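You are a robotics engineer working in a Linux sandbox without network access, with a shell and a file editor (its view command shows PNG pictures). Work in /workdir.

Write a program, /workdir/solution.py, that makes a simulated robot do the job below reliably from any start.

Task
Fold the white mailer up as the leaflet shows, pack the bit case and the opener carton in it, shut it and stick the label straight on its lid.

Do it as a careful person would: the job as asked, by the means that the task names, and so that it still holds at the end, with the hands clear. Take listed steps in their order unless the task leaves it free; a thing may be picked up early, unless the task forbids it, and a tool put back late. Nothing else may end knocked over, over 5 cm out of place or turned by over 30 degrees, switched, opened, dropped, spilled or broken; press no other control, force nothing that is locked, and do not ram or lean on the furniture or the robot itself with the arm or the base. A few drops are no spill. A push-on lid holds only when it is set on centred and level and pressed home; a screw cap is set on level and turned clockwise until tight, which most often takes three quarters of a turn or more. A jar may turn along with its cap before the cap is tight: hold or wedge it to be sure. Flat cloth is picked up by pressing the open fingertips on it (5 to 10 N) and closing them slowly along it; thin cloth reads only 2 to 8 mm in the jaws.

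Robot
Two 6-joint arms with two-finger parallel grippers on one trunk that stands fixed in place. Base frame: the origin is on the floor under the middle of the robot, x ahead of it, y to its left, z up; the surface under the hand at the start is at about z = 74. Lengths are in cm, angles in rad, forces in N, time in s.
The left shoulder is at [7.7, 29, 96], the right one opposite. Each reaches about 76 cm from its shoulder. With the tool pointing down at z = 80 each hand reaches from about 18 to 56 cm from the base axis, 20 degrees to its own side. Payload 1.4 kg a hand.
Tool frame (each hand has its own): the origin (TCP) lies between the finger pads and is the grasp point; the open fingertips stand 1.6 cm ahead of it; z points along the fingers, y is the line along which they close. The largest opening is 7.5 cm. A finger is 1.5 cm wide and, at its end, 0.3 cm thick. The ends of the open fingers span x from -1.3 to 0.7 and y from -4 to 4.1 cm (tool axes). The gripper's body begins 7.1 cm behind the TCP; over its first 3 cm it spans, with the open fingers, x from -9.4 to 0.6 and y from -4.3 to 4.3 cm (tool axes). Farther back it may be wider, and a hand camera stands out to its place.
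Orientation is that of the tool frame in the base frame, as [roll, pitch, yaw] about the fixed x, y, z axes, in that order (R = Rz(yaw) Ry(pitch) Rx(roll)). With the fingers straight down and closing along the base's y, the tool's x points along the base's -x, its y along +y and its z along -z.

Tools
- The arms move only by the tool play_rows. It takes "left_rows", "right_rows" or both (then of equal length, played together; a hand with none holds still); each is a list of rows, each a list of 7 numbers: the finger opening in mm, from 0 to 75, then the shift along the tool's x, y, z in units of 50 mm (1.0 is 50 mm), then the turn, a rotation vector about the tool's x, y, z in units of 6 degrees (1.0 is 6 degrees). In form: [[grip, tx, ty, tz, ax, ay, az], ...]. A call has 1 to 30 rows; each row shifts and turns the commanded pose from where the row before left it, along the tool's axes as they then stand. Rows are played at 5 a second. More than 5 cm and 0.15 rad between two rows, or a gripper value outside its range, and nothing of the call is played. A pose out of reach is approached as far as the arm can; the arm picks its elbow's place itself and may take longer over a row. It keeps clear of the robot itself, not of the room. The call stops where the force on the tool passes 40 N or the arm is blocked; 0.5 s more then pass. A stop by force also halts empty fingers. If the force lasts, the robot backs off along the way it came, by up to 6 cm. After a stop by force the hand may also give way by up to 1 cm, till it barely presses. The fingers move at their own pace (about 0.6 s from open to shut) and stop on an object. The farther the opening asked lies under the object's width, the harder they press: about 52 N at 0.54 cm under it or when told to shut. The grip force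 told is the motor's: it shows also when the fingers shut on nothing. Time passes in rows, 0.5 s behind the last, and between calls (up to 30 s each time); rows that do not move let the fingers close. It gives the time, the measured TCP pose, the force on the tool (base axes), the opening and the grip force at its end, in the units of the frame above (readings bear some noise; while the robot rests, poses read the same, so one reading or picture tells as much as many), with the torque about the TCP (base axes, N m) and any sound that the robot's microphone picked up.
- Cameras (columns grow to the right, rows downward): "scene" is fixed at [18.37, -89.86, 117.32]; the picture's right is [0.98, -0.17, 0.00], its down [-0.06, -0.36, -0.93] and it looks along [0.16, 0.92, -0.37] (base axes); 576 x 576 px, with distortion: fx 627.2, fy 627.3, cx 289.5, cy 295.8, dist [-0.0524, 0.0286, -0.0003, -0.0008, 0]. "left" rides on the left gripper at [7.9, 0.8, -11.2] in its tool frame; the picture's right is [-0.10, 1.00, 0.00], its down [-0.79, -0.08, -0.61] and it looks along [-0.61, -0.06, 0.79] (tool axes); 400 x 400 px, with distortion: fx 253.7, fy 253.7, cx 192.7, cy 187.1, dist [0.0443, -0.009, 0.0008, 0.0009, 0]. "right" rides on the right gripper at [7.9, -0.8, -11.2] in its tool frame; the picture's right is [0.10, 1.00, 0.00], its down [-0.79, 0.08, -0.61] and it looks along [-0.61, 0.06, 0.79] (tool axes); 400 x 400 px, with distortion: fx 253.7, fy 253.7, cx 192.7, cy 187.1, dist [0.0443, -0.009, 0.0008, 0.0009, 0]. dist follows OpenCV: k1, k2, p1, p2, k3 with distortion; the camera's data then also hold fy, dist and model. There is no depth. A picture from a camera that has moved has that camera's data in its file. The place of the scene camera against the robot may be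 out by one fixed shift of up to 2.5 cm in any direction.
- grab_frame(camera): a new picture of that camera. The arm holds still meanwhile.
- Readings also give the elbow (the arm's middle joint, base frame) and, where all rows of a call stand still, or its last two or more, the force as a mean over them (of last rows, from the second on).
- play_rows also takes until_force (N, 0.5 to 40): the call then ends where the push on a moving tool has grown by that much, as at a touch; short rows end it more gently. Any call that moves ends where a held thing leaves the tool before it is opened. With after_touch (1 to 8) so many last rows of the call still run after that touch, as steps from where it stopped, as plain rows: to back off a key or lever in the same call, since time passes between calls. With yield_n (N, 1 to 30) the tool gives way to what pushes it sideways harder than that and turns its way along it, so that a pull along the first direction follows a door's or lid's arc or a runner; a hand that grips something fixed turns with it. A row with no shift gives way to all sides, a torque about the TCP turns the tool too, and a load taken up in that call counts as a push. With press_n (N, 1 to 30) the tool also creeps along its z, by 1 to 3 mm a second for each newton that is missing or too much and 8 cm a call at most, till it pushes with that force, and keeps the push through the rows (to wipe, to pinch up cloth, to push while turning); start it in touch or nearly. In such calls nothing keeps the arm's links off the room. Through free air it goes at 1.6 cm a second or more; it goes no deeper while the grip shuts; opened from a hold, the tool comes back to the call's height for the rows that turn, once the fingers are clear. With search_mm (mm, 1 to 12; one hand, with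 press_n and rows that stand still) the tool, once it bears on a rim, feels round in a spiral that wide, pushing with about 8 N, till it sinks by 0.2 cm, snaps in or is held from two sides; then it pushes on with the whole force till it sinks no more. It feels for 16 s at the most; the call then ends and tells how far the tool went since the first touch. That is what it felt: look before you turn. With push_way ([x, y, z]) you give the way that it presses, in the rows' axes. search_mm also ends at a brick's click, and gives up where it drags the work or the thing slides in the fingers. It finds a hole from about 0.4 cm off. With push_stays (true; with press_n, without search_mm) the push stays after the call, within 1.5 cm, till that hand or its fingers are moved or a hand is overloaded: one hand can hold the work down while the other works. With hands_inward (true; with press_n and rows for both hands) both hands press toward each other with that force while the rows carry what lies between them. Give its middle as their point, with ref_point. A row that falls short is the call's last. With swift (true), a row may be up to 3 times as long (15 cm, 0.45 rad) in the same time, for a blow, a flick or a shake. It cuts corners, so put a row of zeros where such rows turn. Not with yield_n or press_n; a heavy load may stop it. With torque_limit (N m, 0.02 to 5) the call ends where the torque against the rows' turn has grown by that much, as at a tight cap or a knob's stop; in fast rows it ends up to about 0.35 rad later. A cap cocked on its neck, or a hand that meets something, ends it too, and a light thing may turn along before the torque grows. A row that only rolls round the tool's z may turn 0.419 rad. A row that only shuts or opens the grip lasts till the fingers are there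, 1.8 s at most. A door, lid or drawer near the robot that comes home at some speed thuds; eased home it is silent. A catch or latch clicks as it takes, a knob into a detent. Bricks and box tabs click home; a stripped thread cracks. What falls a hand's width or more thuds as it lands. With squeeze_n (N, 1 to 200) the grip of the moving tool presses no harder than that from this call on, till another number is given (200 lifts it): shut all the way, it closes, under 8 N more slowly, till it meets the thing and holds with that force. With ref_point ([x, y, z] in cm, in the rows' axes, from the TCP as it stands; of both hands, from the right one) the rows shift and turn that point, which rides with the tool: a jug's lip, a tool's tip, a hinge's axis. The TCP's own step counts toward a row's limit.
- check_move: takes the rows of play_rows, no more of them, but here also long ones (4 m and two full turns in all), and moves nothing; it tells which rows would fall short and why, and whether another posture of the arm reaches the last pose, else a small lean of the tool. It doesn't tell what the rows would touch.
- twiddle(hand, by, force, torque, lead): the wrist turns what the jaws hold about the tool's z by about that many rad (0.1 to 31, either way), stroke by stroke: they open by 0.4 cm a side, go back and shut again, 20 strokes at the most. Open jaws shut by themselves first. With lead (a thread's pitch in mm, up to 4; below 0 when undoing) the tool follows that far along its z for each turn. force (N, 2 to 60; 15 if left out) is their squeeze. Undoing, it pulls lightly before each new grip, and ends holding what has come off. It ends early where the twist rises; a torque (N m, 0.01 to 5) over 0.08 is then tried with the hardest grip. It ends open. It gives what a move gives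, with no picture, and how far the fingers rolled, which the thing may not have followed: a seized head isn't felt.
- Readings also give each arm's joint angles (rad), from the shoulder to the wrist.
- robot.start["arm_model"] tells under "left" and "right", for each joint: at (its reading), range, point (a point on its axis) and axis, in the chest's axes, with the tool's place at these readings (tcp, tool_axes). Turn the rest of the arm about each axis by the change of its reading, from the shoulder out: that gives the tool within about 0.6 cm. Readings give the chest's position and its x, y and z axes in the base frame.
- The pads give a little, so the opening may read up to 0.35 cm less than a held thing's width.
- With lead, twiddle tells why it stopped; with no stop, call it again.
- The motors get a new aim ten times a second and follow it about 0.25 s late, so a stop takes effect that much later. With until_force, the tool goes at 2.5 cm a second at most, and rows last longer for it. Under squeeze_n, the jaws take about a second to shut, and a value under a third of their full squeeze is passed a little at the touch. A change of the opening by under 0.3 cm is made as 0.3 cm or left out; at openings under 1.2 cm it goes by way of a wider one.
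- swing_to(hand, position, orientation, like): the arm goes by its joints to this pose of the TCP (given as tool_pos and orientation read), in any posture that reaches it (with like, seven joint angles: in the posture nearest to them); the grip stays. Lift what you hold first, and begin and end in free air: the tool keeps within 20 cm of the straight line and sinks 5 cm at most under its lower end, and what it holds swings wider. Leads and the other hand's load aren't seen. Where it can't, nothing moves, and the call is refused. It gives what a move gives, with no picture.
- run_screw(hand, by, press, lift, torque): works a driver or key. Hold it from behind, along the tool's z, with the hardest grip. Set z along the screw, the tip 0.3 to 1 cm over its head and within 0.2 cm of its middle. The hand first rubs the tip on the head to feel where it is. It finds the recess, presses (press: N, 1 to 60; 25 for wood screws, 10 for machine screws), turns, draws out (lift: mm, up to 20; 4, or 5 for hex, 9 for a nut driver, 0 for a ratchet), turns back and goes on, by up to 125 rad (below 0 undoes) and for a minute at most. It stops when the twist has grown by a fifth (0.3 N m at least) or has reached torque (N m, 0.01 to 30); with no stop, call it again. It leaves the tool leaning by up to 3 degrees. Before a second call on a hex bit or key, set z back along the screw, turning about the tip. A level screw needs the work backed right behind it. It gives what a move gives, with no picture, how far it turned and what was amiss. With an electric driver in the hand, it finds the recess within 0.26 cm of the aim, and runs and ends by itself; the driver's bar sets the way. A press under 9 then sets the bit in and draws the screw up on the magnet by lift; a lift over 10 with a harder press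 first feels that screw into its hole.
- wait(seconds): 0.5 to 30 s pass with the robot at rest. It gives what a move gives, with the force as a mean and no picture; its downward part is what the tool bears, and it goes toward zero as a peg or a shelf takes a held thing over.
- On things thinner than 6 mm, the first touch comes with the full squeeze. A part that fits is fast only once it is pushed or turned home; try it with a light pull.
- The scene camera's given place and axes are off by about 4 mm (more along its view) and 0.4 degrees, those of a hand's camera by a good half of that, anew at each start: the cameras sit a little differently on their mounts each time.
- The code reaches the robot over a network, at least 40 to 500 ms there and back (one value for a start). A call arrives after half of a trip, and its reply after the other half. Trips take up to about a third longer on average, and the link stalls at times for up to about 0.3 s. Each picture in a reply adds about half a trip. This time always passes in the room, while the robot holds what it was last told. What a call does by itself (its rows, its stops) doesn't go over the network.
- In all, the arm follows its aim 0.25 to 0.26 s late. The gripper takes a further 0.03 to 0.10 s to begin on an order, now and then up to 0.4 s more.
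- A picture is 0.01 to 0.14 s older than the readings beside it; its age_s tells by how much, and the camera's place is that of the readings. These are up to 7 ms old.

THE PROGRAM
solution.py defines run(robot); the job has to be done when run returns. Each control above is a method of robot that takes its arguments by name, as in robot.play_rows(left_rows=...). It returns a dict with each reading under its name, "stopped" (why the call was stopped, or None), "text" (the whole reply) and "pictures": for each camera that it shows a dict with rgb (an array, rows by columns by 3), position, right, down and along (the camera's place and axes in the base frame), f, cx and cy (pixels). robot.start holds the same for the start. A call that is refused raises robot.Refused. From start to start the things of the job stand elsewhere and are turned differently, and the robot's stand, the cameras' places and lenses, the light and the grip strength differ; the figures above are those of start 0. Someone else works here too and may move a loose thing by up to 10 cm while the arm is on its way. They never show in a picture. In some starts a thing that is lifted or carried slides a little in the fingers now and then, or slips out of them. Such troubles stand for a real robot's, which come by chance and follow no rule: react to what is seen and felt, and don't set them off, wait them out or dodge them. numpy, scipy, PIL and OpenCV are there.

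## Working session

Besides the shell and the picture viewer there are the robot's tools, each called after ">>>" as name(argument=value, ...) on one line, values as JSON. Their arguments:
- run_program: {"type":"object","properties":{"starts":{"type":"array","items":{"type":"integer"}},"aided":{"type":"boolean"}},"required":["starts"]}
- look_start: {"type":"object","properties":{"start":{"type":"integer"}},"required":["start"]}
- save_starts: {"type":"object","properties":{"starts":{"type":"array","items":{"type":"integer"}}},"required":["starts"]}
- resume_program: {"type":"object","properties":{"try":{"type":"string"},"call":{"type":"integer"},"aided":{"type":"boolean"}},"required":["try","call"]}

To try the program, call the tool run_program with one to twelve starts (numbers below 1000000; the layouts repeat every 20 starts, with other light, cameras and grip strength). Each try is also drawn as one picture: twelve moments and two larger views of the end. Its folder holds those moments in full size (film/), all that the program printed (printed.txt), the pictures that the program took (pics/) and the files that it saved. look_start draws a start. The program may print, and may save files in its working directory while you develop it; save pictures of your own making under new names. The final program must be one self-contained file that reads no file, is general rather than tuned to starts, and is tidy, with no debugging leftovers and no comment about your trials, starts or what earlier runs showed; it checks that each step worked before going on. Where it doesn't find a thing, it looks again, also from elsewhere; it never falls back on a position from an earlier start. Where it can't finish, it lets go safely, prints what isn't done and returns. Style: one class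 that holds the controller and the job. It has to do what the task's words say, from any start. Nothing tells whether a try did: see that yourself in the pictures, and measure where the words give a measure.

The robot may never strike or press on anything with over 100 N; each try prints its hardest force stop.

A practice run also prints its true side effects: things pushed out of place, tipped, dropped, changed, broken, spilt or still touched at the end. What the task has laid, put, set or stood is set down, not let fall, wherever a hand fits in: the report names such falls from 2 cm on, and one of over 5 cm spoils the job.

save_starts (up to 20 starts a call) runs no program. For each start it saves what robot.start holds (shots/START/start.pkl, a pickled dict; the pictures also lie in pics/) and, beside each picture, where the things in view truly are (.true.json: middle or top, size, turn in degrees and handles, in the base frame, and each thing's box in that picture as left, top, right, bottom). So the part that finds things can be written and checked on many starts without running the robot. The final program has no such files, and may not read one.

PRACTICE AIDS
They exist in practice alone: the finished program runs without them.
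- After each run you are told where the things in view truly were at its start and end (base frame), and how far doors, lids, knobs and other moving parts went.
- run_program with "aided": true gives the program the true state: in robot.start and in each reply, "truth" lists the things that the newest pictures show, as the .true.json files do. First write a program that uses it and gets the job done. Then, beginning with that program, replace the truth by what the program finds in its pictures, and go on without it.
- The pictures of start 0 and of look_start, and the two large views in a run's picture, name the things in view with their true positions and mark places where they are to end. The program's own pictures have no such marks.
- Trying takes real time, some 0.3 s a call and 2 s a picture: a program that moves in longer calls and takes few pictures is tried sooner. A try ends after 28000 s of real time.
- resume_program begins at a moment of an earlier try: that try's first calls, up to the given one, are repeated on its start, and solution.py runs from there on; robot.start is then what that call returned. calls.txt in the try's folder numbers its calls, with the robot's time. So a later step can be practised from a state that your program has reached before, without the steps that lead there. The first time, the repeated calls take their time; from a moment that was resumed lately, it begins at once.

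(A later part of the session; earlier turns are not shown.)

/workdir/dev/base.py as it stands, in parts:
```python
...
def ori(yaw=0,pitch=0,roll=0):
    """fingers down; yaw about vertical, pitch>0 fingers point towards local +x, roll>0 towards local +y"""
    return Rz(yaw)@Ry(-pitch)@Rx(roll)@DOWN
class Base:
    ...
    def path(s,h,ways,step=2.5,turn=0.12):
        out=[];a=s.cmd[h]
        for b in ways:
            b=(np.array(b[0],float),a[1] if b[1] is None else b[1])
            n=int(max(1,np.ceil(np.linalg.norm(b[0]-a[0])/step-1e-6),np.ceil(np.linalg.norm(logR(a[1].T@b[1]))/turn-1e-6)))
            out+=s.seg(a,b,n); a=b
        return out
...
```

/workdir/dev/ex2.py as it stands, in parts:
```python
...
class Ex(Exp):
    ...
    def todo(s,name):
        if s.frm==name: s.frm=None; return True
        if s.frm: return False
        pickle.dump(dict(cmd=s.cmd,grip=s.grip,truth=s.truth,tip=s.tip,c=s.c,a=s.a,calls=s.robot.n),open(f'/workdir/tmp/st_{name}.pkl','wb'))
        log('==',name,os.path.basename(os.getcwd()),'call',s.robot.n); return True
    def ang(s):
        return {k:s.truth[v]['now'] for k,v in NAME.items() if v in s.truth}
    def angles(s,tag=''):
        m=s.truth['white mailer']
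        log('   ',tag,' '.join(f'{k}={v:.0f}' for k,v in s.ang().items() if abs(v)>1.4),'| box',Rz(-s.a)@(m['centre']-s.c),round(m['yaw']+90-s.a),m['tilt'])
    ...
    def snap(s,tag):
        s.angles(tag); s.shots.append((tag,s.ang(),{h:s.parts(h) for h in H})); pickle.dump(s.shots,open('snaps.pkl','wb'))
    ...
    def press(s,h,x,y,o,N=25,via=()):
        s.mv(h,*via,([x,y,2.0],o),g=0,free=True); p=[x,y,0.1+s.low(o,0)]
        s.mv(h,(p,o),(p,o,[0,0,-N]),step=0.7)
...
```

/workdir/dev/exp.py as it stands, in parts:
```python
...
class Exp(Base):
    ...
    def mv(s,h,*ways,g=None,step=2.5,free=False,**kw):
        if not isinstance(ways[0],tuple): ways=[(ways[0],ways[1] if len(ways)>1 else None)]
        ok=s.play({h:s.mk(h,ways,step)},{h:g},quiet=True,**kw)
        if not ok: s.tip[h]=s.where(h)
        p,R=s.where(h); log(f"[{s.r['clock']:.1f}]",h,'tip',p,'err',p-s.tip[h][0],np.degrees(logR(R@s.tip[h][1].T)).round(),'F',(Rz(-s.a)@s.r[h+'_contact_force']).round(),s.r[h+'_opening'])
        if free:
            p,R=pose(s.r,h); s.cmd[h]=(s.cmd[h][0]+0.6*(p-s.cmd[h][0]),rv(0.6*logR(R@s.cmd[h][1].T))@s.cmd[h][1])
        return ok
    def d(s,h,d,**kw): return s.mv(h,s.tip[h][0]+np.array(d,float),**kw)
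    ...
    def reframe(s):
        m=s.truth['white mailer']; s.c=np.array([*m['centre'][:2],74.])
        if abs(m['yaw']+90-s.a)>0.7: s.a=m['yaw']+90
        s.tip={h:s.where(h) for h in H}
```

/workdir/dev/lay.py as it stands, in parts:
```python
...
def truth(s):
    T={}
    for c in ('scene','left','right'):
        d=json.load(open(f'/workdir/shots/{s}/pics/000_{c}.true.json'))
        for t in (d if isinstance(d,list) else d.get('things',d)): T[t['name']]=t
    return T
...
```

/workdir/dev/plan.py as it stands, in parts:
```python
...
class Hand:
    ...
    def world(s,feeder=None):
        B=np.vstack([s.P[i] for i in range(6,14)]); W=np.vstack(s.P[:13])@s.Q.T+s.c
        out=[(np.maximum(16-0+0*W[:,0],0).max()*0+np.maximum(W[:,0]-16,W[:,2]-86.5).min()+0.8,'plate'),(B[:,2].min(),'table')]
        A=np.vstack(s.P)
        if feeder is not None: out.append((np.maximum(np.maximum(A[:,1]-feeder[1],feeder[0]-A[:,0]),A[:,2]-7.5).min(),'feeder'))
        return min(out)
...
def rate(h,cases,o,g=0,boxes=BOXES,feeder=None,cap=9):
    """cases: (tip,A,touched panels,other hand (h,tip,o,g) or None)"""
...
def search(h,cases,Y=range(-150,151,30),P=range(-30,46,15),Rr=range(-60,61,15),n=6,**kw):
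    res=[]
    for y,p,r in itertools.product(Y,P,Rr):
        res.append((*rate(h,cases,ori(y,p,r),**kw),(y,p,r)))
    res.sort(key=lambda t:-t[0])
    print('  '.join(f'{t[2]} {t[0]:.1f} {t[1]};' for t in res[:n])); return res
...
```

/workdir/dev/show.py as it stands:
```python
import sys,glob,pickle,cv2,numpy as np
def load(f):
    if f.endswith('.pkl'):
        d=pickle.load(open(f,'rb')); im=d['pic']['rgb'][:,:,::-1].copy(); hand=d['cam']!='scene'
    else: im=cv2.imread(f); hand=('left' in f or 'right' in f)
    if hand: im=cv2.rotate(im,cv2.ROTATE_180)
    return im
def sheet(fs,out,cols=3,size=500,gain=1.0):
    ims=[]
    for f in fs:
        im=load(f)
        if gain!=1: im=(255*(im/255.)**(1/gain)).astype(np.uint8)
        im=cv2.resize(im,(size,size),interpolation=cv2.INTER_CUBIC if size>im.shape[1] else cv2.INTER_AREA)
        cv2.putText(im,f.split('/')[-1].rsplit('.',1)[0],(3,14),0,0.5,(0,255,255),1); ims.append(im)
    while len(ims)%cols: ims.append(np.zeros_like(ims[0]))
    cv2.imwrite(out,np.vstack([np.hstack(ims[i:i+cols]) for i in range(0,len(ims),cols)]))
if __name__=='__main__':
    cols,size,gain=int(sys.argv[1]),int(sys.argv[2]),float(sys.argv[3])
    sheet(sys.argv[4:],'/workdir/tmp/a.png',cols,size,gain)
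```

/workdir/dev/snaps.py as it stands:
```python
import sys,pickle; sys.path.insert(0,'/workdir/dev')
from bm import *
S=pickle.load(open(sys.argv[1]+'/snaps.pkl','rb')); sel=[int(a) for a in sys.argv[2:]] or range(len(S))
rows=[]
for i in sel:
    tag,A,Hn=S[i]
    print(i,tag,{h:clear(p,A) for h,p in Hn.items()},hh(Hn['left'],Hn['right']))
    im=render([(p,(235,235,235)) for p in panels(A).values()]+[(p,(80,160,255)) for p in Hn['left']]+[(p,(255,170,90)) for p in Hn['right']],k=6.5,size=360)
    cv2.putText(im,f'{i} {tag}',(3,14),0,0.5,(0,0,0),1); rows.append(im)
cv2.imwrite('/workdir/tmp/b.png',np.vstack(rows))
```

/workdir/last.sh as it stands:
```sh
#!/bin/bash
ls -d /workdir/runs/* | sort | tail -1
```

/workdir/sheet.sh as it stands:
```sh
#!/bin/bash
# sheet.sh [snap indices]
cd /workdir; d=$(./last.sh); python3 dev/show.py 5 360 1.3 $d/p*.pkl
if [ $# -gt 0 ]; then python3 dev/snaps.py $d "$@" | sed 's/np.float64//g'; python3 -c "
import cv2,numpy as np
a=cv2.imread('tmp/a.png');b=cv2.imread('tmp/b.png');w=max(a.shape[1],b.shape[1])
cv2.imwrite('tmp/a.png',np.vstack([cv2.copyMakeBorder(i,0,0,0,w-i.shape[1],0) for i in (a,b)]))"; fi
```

>>> resume_program(try="022_start11", call=71, aided=true)

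```text
start 11: the program ran to its end; ended at 172 s after 31 calls; force stops 0; side effects: swap box is still touched; picture: runs/025_start11/film.png
truly, at the start (base frame, cm): white mailer middle [37.8, 2.7, 74.1], turned -87.0 degrees; bit case middle [37.4, 34.9, 74.9], turned -164.0 degrees; white mailer inside top [38.2, 2.7, 74.3], turned -87.0 degrees; opener carton middle [54.1, 35.6, 74.9], turned -175.0 degrees; label middle [50.2, -30.5, 81.5], turned -74.0 degrees; white mailer left inner wall middle [36.9, 22.1, 74.1], turned to 0.0 degrees (shut 90.0, open 0.0); white mailer left wall top middle [37.0, 18.6, 74.1], turned to 0.0 degrees (shut 90.0, open 0.0); white mailer left outer wall middle [37.2, 15.1, 74.1], turned to -0.0 degrees (shut 90.0, open 0.0); white mailer left front ear middle [28.8, 13.6, 74.1], turned to -0.0 degrees (shut 90.0, open 0.0); white mailer left back ear middle [45.6, 14.4, 74.1], turned to 0.0 degrees (shut 90.0, open 0.0); white mailer left lid wing middle [54.2, 14.0, 74.1], turned to 0.0 degrees (shut 90.0, open 0.0); white mailer front wall middle [29.3, 2.3, 74.1], turned to 0.0 degrees (shut 90.0, open 0.0); white mailer back wall middle [46.3, 3.1, 74.1], turned to -0.0 degrees (shut 90.0, open 0.0); label feeder middle [54.3, -29.3, 77.7], turned -74.0 degrees; white mailer right inner wall middle [38.7, -16.7, 74.1], turned to 0.0 degrees (shut 90.0, open 0.0); white mailer lid middle [54.7, 3.5, 74.1], turned to -0.0 degrees (shut 90.0, open 0.0)
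truly, at the end (base frame, cm): white mailer middle [40.6, 3.8, 74.1], turned -93.0 degrees; bit case middle [37.4, 34.9, 74.9], turned -164.0 degrees; white mailer inside top [41.0, 3.8, 74.3], turned -93.0 degrees; opener carton middle [54.1, 35.6, 74.9], turned -175.0 degrees; label middle [50.2, -30.5, 81.5], turned -74.0 degrees; white mailer front wall middle [32.1, 4.2, 74.2], turned to 0.4 degrees (shut 90.0, open 0.0); white mailer back wall middle [48.9, 3.4, 75.5], turned to 25.8 degrees (shut 90.0, open 0.0); white mailer left front ear middle [32.8, 15.6, 74.2], turned to 0.0 degrees (shut 90.0, open 0.0); white mailer right outer wall middle [40.1, -8.7, 74.2], turned to 0.1 degrees (shut 90.0, open 0.0); white mailer right back ear middle [48.2, -7.9, 75.5], turned to 0.0 degrees (shut 90.0, open 0.0); white mailer right front ear middle [31.7, -7.2, 74.2], turned to 0.0 degrees (shut 90.0, open 0.0); white mailer left outer wall middle [41.2, 16.3, 74.2], turned to 0.1 degrees (shut 90.0, open 0.0); white mailer left back ear middle [49.3, 14.8, 75.5], turned to 0.0 degrees (shut 90.0, open 0.0); white mailer right wall top middle [39.9, -12.2, 74.2], turned to 0.1 degrees (shut 90.0, open 0.0); white mailer lid middle [56.4, 3.1, 79.2], turned to 0.0 degrees (shut 90.0, open 0.0); white mailer left wall top middle [41.4, 19.8, 74.2], turned to -0.1 degrees (shut 90.0, open 0.0)
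truly, parts that move: white mailer left inner wall turns from 90 (shut) to 0 (open) degrees: 0 at the start, 0 to 0 on the way, 0 at the end; white mailer left wall top turns from 90 (shut) to 0 (open) degrees: 0 at the start, -0.1 to 0 on the way, -0.1 at the end; white mailer left outer wall turns from 90 (shut) to 0 (open) degrees: -0 at the start, -0 to 0.1 on the way, 0.1 at the end; white mailer left front ear turns from 90 (shut) to 0 (open) degrees: -0 at the start, -0 to -0 on the way, 0 at the end; white mailer left back ear turns from 90 (shut) to 0 (open) degrees: 0 at the start, 0 to 0 on the way, 0 at the end; white mailer left lid wing turns from 90 (shut) to 0 (open) degrees: 0 at the start, 0 to 0 on the way, 0 at the end; white mailer front wall turns from 90 (shut) to 0 (open) degrees: 0 at the start, 0 to 7.8 on the way, 0.4 at the end; white mailer back wall turns from 90 (shut) to 0 (open) degrees: -0 at the start, -0 to 26.5 on the way, 25.8 at the end
```

```bash
cd /workdir; d=$(./last.sh); cat $d/log.txt | sed 's/array//g'
```

```text
[124.2] left tip [-10.96   4.77   4.18] err [ 0.04 -0.23  0.18] [-1.  0. -0.] F [ 0. -1.  1.] 3.01
[125.3] right tip [2.61 0.53 2.62] err [ 0.11  0.03 -0.11] [ 0.  0. -0.] F [ 1.  0. -2.] 0.0
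[126.3] right tip [ 1.17 -0.    1.92] err [ 0.17 -0.   -0.08] [ 0.  0. -0.] F [ 7.  3. -1.] 0.0
[128.6] right tip [ 0.96 -0.6  -0.32] err [-0.04 -0.6  -0.79] [-2. -0. -0.] F [ 1.  0. 23.] 0.0
[129.9] left tip [-9.77  3.85  1.6 ] err [ 0.05 -0.11  0.14] [-0. -0.  1.] F [-1.  2.  2.] 5.01
[131.6] left tip [-9.85  3.93  0.01] err [-0.04 -0.03  0.45] [-0. -0.  0.] F [-1.  2.  7.] 4.99
[133.3] left tip [-8.63  3.75  0.21] err [ 0.18 -0.22  0.15] [-0. -0.  1.] F [-6. -3.  0.] 5.06
[135.1] left tip [-8.61  3.76  0.53] err [ 0.17 -0.2  -0.12] [-1. -0.  1.] F [-7. -2. -2.] 5.06
[136.8] left tip [-7.05  3.95  1.35] err [ 1.65 -0.01  0.09] [ 0. -4. -0.] F [-1. -1. -2.] 5.01
>>> 0 -8 6 50 8 z -0.2 pushed [ 0.48 -0.05] 3.0(0.50,0.33) 0.2(2.07,1.14)
     back=26 Lwing=16 | box [ 0.09 -0.11  0.1 ] -1 0
[137.9] left tip [-10.62   3.99   2.56] err [-0.    0.03 -0.1 ] [ 0.  0. -0.] F [ 3. -4. -2.] 5.01
     back=26 Lwing=16 | box [ 0.09 -0.11  0.1 ] -1 0
[139.1] left tip [-9.79  3.87  1.61] err [-0.07 -0.09  0.15] [-0.  0.  0.] F [-1.  0.  2.] 5.01
[140.6] left tip [-9.85  3.88 -0.07] err [-0.13 -0.08  0.37] [0. 0. 0.] F [-1.  0. 13.] 4.99
[142.5] left tip [-8.24  4.15  0.15] err [0.49 0.19 0.17] [ 0. -1.  0.] F [-6. -4. -2.] 5.08
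[144.3] left tip [-8.21  4.13  0.6 ] err [0.48 0.17 0.02] [ 0. -1.  0.] F [-6. -4. -3.] 5.08
[146.0] left tip [-8.17  4.14  1.01] err [ 0.44  0.17 -0.18] [ 0. -1.  0.] F [-8.  0. -4.] 5.08
[147.7] left tip [-5.54  3.88  2.26] err [ 2.91 -0.09  0.48] [ 1. -7. -1.] F [-0. -1. -1.] 5.01
>>> 0 -8 6 50 12 z -0.28 pushed [ 0.79 -0.1 ] 4.2(0.81,0.45) 7.8(0.86,0.85) 0.0(3.48,2.11)
     back=26 Lwing=16 | box [ 0.4  -0.05  0.1 ] -2 0
[149.2] left tip [-10.38   4.03   2.33] err [ 0.14  0.06 -0.26] [ 0. -0. -0.] F [-1.  3.  1.] 5.01
     back=26 Lwing=16 | box [ 0.4  -0.05  0.1 ] -2 0
[150.3] left tip [-9.45  3.95  1.33] err [-0.03 -0.01 -0.13] [-0. -0.  0.] F [-0.  0.  2.] 5.01
[151.8] left tip [-9.4   3.95 -0.03] err [ 0.01 -0.01  0.41] [0. 0. 0.] F [-2. -1. 10.] 5.01
[154.0] left tip [-7.21  4.48  0.41] err [1.21 0.52 0.39] [ 1. -2. -0.] F [-11.   2.   1.] 5.08
[155.7] left tip [-7.18  4.41  0.76] err [1.21 0.45 0.14] [ 1. -2. -0.] F [-8.  0. -2.] 5.08
[157.5] left tip [-4.32  3.77  2.08] err [ 3.97 -0.2   0.86] [  1. -10.  -1.] F [-1. -0. -3.] 5.01
>>> 0 -8 6 50 16 z -0.24 pushed [1.51 0.15] 3.8(1.54,0.35) 0.7(4.39,1.67)
     back=26 Lwing=16 | box [ 1.2  -0.05  0.1 ] -5 0
[159.0] left tip [-10.13   3.93   2.36] err [ 0.09 -0.04 -0.26] [ 0. -0. -0.] F [ 2. -3. -2.] 5.01
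     back=26 Lwing=16 | box [ 1.2  -0.05  0.1 ] -5 0
[160.1] left tip [-8.51  4.01  1.53] err [0.1  0.05 0.07] [-0. -0.  0.] F [-2.  2.  2.] 5.01
[161.7] left tip [-8.54  3.93 -0.07] err [ 0.07 -0.04  0.37] [-0.  0. -0.] F [-1.  0. 12.] 4.99
[163.8] left tip [-5.82  4.77  0.57] err [1.79 0.81 0.59] [ 2. -3. -0.] F [-12.   3.  -1.] 5.11
[165.6] left tip [-5.84  4.74  1.  ] err [1.74 0.78 0.42] [ 2. -3. -0.] F [-7. -3. -4.] 5.11
[167.3] left tip [-5.81  4.72  1.07] err [ 1.68  0.75 -0.11] [ 2. -3. -0.] F [-7. -3. -4.] 5.11
[169.0] left tip [-5.81  4.72  1.07] err [ 1.53  0.76 -0.71] [ 2. -3. -0.] F [-7. -2. -3.] 5.08
[170.8] left tip [-5.81  4.73  1.07] err [ 1.32  0.77 -1.31] [ 2. -3. -0.] F [-8. -2. -3.] 5.08
>>> 0 -8 6 50 20 z -0.28 pushed [2.09 0.31] 6.8(2.07,0.42) 7.4(2.10,0.49) 7.5(2.10,0.49) 7.6(2.10,0.49)
     front=8 back=26 Lwing=16 | box [ 2.21 -0.07  0.1 ] -10 0
[172.3] left tip [-9.92  4.2   0.55] err [-0.51  0.23 -2.03] [-0. -0. -1.] F [ 1. -3. -2.] 5.01
     back=26 Lwing=16 | box [ 2.21 -0.07  0.1 ] -10 0
```

```bash
cd /workdir; cat > tmp/p1.py <<'EOF'
import sys; sys.path.insert(0,'/workdir/dev')
from plan import *
from lay import truth
LAY=[]
for s in range(20):
    m=truth(s)['white mailer']; LAY.append((*m['centre'][:2],(m['yaw']+180)%180-90))
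import pickle; pickle.dump(LAY,open('/workdir/tmp/lay.pkl','wb'))
def chk(name,h,tip,o,g):
    ms=[];pl=[]
    for b in LAY:
        a=Hand(h,tip,o,g,b); ms.append(a.m); pl.append(a.world()[0])
    print(name,'min',np.round(min(ms),2),'bad',[(i,round(m,2)) for i,m in enumerate(ms) if m<0.08],'world',[(i,round(m,1)) for i,m in enumerate(pl) if m<0.3])
fin=lambda p,o,g:np.array(p)-o@[0,g/20,0]
for y,p in ((14,25),(18,35),(25,30),(32,25)):
    o=ori(y,p,-8); chk(f'lift {y,p}',L,fin((17.5,14,0),o,45),o,45)
for tip,a in (((15.5,2,.3),(20,26,34)),((14,2,.3),(20,35,25)),((14,0,.3),(20,40,20))): chk(f'hold {tip,a}',R,tip,ori(*a),0)
for a in ((0,0,-70),(20,0,-70),(35,0,-70),(50,0,-70),(35,0,-65),(35,15,-70)):
    o=ori(*a); chk(f'under {a}',L,fin((17,10,0.2),o,75),o,75)
EOF
python3 tmp/p1.py | sed 's/np.float64//g'
```

```text
lift (14, 25) min -0.08 bad [(8, (-0.08))] world []
lift (18, 35) min 0.38 bad [] world []
lift (25, 30) min -0.01 bad [(8, (-0.01))] world []
lift (32, 25) min -0.36 bad [(7, (0.07)), (8, (-0.36))] world []
hold ((15.5, 2, 0.3), (20, 26, 34)) min -0.8 bad [(12, (-0.8)), (15, (-0.47)), (19, (-0.49))] world []
hold ((14, 2, 0.3), (20, 35, 25)) min -0.28 bad [(12, (-0.28))] world []
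hold ((14, 0, 0.3), (20, 40, 20)) min 0.39 bad [] world []
under (0, 0, -70) min -0.97 bad [(1, (-0.4)), (3, (-0.4)), (4, (-0.68)), (6, (-0.97)), (14, (-0.57))] world []
under (20, 0, -70) min 0.34 bad [] world []
under (35, 0, -70) min 0.19 bad [] world []
under (50, 0, -70) min 0.02 bad [(0, (0.02))] world []
under (35, 0, -65) min 0.37 bad [] world []
under (35, 15, -70) min 0.11 bad [] world []
```

```bash
cd /workdir; cat > tmp/p1.py <<'EOF'
import sys; sys.path.insert(0,'/workdir/dev')
from plan import *
import pickle; LAY=pickle.load(open('/workdir/tmp/lay.pkl','rb'))
B=[LAY[i] for i in (1,6,8,12,19,10)]
fin=lambda p,o,g:np.array(p)-o@[0,g/20,0]
def at(a,r=11.5):
    o=Ry(-0.6*max(0,a-15))@ori(22,0,-68); t=np.radians(a)
    return fin([5.4+r*np.cos(t),9.8,r*np.sin(t)+0.3],o,75),o
for a in (0,30,60,85):
    p,o=at(a); print(a,rate(L,[(p,{'back':a,'lid':4*(a>0),'Lwing':20},('Lwing',),None)],o,75,boxes=LAY))
p,o=at(85); p0,o0=at(0)
for tip in ((-1,0,0.3),(-2,-3,0.3)):
    print(tip,end=' ')
    search(R,[(tip,{'back':85,'lid':6},('base',),(L,p,o,75)),(tip,{'back':0},('base',),(L,p0,o0,75))],Y=range(0,121,30),P=range(0,46,15),Rr=range(-30,31,15),n=6,boxes=B)
EOF
time python3 tmp/p1.py | sed 's/np.float64//g'
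```

```text
0 ((2.9538701168661565), 'own-fin')
30 ((1.0106509750507042), 'box-tip')
60 ((0.7346774721128524), 'reach')
85 ((-4.625269047280329), 'reach')
(-1, 0, 0.3) (90, 15, -15) 0.8 plate;  (90, 0, -30) 0.2 plate;  (30, 0, -30) -0.1 plate;  (120, 0, -30) -0.2 plate;  (0, 45, -30) -0.2 reach;  (90, 30, -15) -0.2 plate;
(-2, -3, 0.3) (90, 0, -15) 0.4 hand-j5;  (120, 0, -15) -0.0 plate;  (60, 30, 30) -0.2 plate;  (90, 45, 0) -0.2 reach;  (0, 0, 15) -0.3 plate;  (30, 0, 15) -0.3 plate;
real	0m3.822s
user	0m3.792s
sys	0m0.146s
```

```bash
cd /workdir; cat > solution.py <<'EOF'
import sys; sys.path.insert(0,'/workdir/dev')
from ex2 import *
rad=np.radians
def run(robot):
    b=Ex(robot,11,'lid'); L,R=H
    if b.todo('lid'):
        o=ori(22,0,-68); F=lambda p,o=o:b.fin(p,o,1,75)
        b.mv(L,([17,15,8],None),(F([15.5,16,5]),o),(F([15.5,15,1.5]),o),g=75,free=True)
        b.d(R,[-2,0,4]); b.press(R,-1,0,ori(90,15,-15),via=[([-1,0,6],ori(90,15,-15))])
        b.mv(L,(F([15.5,15,0.3]),o),(F([17,10.3,0.3]),o),step=0.7); b.snap('under')
        def at(a,r=11.5):
            o=Ry(-0.3*a)@ori(22,0,-68); a=rad(a)
            return F([5.4+r*np.cos(a),9.8,r*np.sin(a)+0.3],o),o
        b.mv(L,*[at(x) for x in np.linspace(8,88,12)],step=2); b.snap('top')
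        for i in range(3): b.upd(b.robot.wait(seconds=1.5)); b.angles('wait')
        b.mv(L,*[at(x) for x in np.linspace(88,25,6)],step=2); b.angles('   rel')
        b.d(L,[-3,8,1],free=True); b.snap('out')
        b.d(R,[0,0,5]); b.reframe()
    if b.todo('tip'):
        s=b.ang()['back']; o=ori(0,15,0)
        arc=lambda a,r=11:[5.4+r*np.cos(rad(a))-0.6*np.sin(rad(a)),0,r*np.sin(rad(a))+0.6]
        b.mv(L,[0,24,16],ori(0,0,-20),free=True)
        b.mv(R,([0,0,11],None),(arc(s+20),o),free=True); b.snap('pre')
        b.mv(R,*[(arc(a),o) for a in np.linspace(s+20,5,8)],step=1.5); b.snap('tipped'); b.pic('scene')
        b.mv(R,([16,0,12],None),([8,-22,18],ori(0,0,15)),free=True); b.pic(R); b.pic(L); b.snap('free')
    b.todo('front')
EOF
```

```text
(no output)
```

>>> resume_program(try="018_start11", call=9, aided=true)

```text
start 11: the program crashed; ended at 58 s after 17 calls; force stops 0; side effects: none; picture: runs/026_start11/film.png
truly, at the start (base frame, cm): white mailer middle [37.8, 2.7, 74.1], turned -87.0 degrees; bit case middle [37.4, 34.9, 74.9], turned -164.0 degrees; white mailer inside top [38.2, 2.7, 74.3], turned -87.0 degrees; opener carton middle [54.1, 35.6, 74.9], turned -175.0 degrees; label middle [50.2, -30.5, 81.5], turned -74.0 degrees; white mailer left inner wall middle [36.9, 22.1, 74.1], turned to 0.0 degrees (shut 90.0, open 0.0); white mailer left wall top middle [37.0, 18.6, 74.1], turned to 0.0 degrees (shut 90.0, open 0.0); white mailer left outer wall middle [37.2, 15.1, 74.1], turned to -0.0 degrees (shut 90.0, open 0.0); white mailer left front ear middle [28.8, 13.6, 74.1], turned to -0.0 degrees (shut 90.0, open 0.0); white mailer left back ear middle [45.6, 14.4, 74.1], turned to 0.0 degrees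 (shut 90.0, open 0.0); white mailer left lid wing middle [54.2, 14.0, 74.1], turned to 0.0 degrees (shut 90.0, open 0.0); white mailer front wall middle [29.3, 2.3, 74.1], turned to 0.0 degrees (shut 90.0, open 0.0); white mailer back wall middle [46.3, 3.1, 74.1], turned to -0.0 degrees (shut 90.0, open 0.0); label feeder middle [54.3, -29.3, 77.7], turned -74.0 degrees; white mailer right inner wall middle [38.7, -16.7, 74.1], turned to 0.0 degrees (shut 90.0, open 0.0); white mailer lid middle [54.7, 3.5, 74.1], turned to -0.0 degrees (shut 90.0, open 0.0)
truly, at the end (base frame, cm): white mailer middle [37.7, 2.8, 74.1], turned -87.0 degrees; bit case middle [37.4, 34.9, 74.9], turned -164.0 degrees; white mailer inside top [38.1, 2.8, 74.3], turned -87.0 degrees; opener carton middle [54.1, 35.6, 74.9], turned -175.0 degrees; label middle [50.2, -30.5, 81.5], turned -74.0 degrees; white mailer lid middle [51.9, 3.5, 81.6], turned to 0.8 degrees (shut 90.0, open 0.0); white mailer tuck flap middle [58.0, 3.8, 86.8], turned to 0.0 degrees (shut 90.0, open 0.0); white mailer back wall middle [45.5, 3.2, 76.2], turned to 39.9 degrees (shut 90.0, open 0.0); white mailer left lid wing middle [51.0, 13.9, 82.1], turned to 16.2 degrees (shut 90.0, open 0.0); white mailer right lid wing middle [52.5, -7.0, 81.6], turned to 0.0 degrees (shut 90.0, open 0.0); white mailer right back ear middle [46.0, -8.2, 76.1], turned to 0.0 degrees (shut 90.0, open 0.0); white mailer left back ear middle [44.8, 14.5, 76.1], turned to 0.0 degrees (shut 90.0, open 0.0); white mailer left inner wall middle [36.7, 22.1, 74.2], turned to -0.0 degrees (shut 90.0, open 0.0); white mailer left wall top middle [36.9, 18.7, 74.2], turned to -0.0 degrees (shut 90.0, open 0.0); white mailer right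 outer wall middle [38.4, -9.7, 74.2], turned to 0.0 degrees (shut 90.0, open 0.0); white mailer left outer wall middle [37.1, 15.2, 74.2], turned to 0.0 degrees (shut 90.0, open 0.0)
truly, parts that move: white mailer left inner wall turns from 90 (shut) to 0 (open) degrees: 0 at the start, 0 to 0 on the way, -0 at the end; white mailer left wall top turns from 90 (shut) to 0 (open) degrees: 0 at the start, 0 to 0 on the way, -0 at the end; white mailer left outer wall turns from 90 (shut) to 0 (open) degrees: -0 at the start, -0 to -0 on the way, 0 at the end; white mailer left front ear turns from 90 (shut) to 0 (open) degrees: -0 at the start, -0 to -0 on the way, 0 at the end; white mailer left back ear turns from 90 (shut) to 0 (open) degrees: 0 at the start, 0 to 0 on the way, 0 at the end; white mailer left lid wing turns from 90 (shut) to 0 (open) degrees: 0 at the start, 0 to 32.8 on the way, 16.2 at the end; white mailer front wall turns from 90 (shut) to 0 (open) degrees: 0 at the start, 0 to 0 on the way, 0 at the end; white mailer back wall turns from 90 (shut) to 0 (open) degrees: -0 at the start, -0 to 79.7 on the way, 39.9 at the end
Traceback (most recent call last):
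  File "solution.py", line 25, in run
    b.mv(R,([16,0,12],None),([8,-22,18],ori(0,0,15)),free=True); b.pic(R); b.pic(L); b.snap('free')
    ~~~~^^^^^^^^^^^^^^^^^^^^^^^^^^^^^^^^^^^^^^^^^^^^^^^^^^^^^^^
  File "/workdir/dev/exp.py", line 47, in mv
    ok=s.play({h:s.mk(h,ways,step)},{h:g},quiet=True,**kw)
  File "/workdir/dev/base.py", line 43, in play
    s.r=s.robot.play_rows(**args,**kw); s.upd(s.r)
        ~~~~~~~~~~~~~~~~~^^^^^^^^^^^^^
  File "/workdir/dev/ex2.py", line 8, in g
    def g(**kw): s.n+=1; return f(**kw)
                                ~^^^^^^
Refused: row 1 steps farther than a row can; nothing moved
```

```bash
cd /workdir; cat $(./last.sh)/log.txt; ./sheet.sh 1
```

```text
[23.4] left tip [16.15 13.74  4.83] err [ 0.13  0.04 -0.15] [ 0. -0.  0.] F [-4. -1.  2.] 7.5
[24.5] right tip [13.62  2.06  3.02] err [ 0.12  0.06 -0.25] [-0. -0.  0.] F [ 8.  3. -1.] 0.0
[27.9] right tip [-1.08  0.17  1.99] err [-0.08  0.17 -0.01] [ 0. -0. -0.] F [-0. -0.  2.] 0.0
[30.2] right tip [-1.53 -0.55 -0.53] err [-0.53 -0.55 -0.86] [-0.  1.  0.] F [-4. -1. 27.] 0.0
[33.0] left tip [17.35  8.95  3.82] err [-0.17 -0.04  0.05] [ 0. -0. -0.] F [-3.  1.  2.] 7.5
    under Lwing=18 | box [0.11 0.19 0.1 ] 0 0
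[36.1] left tip [ 5.14  8.78 14.57] err [ 0.41  0.28 -0.57] [ 1. -0.  2.] F [ 4.  1. -3.] 7.5
    top back=80 lid=6 Lwing=33 | box [0.11 0.19 0.1 ] 0 0
    wait back=80 lid=6 Lwing=33 | box [0.11 0.19 0.1 ] 0 0
    wait back=80 lid=6 Lwing=33 | box [0.11 0.19 0.1 ] 0 0
    wait back=80 lid=6 Lwing=33 | box [0.11 0.19 0.1 ] 0 0
[45.7] left tip [15.94  8.52  8.64] err [ 0.05  0.03 -0.04] [ 0. -0.  0.] F [-1.  0.  2.] 7.5
       rel back=40 Lwing=16 | box [0.11 0.19 0.1 ] 0 0
[47.3] left tip [12.83 16.32  9.54] err [-0.06 -0.18 -0.13] [0. 0. 1.] F [ 4.  0. -3.] 7.5
    out back=40 Lwing=16 | box [0.11 0.19 0.1 ] 0 0
[49.0] right tip [-0.96 -0.19  4.79] err [ 0.04 -0.19 -0.54] [-0.  0. -0.] F [-0.  1. -3.] 0.0
== tip 026_start11 call 21
[51.6] left tip [-0.13 24.08 16.08] err [-0.13  0.08  0.08] [-0.  0.  0.] F [ 1.  0. -2.] 7.5
!!! reach right -0.004403066888128387 [39.04 66.41 27.83 71.76 99.26 37.23]
[55.8] right tip [10.32 -0.16  9.85] err [-0.08 -0.16 -0.26] [-0.  0.  0.] F [ 7.  5. -0.] 0.0
    pre back=40 Lwing=16 | box [0.  0.  0.1] 0 0
!!! reach right -1.4437185609237813 [35.69 83.47 13.76 68.28 98.58 33.92]
[57.2] right cmd [62.34 10.4  79.06] err [-14.11  -6.54   7.3 ] rot [ 0.4 -0.4  0.1] F [-3.1, -2.7, 0.5] open 0.0 ["right hand out of reach, approached as far as the arm can: row 2 (row 2: the arm can't take that pose from thi"]
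[57.2] right tip [11.06  0.17 10.1 ] err [0. 0. 0.] [0. 0. 0.] F [-3. -3.  0.] 0.0
    tipped back=40 Lwing=16 | box [0.  0.  0.1] 0 0
!!! reach right -2.29026108850845 [35.74 72.77 13.76 78.5  98.6  33.86]
1 top {'left': {'Lwing': ('tip', (-0.1))}, 'right': {'base': ('tip', (-0.2))}} ((2.6), 'tip', 'j5')
```

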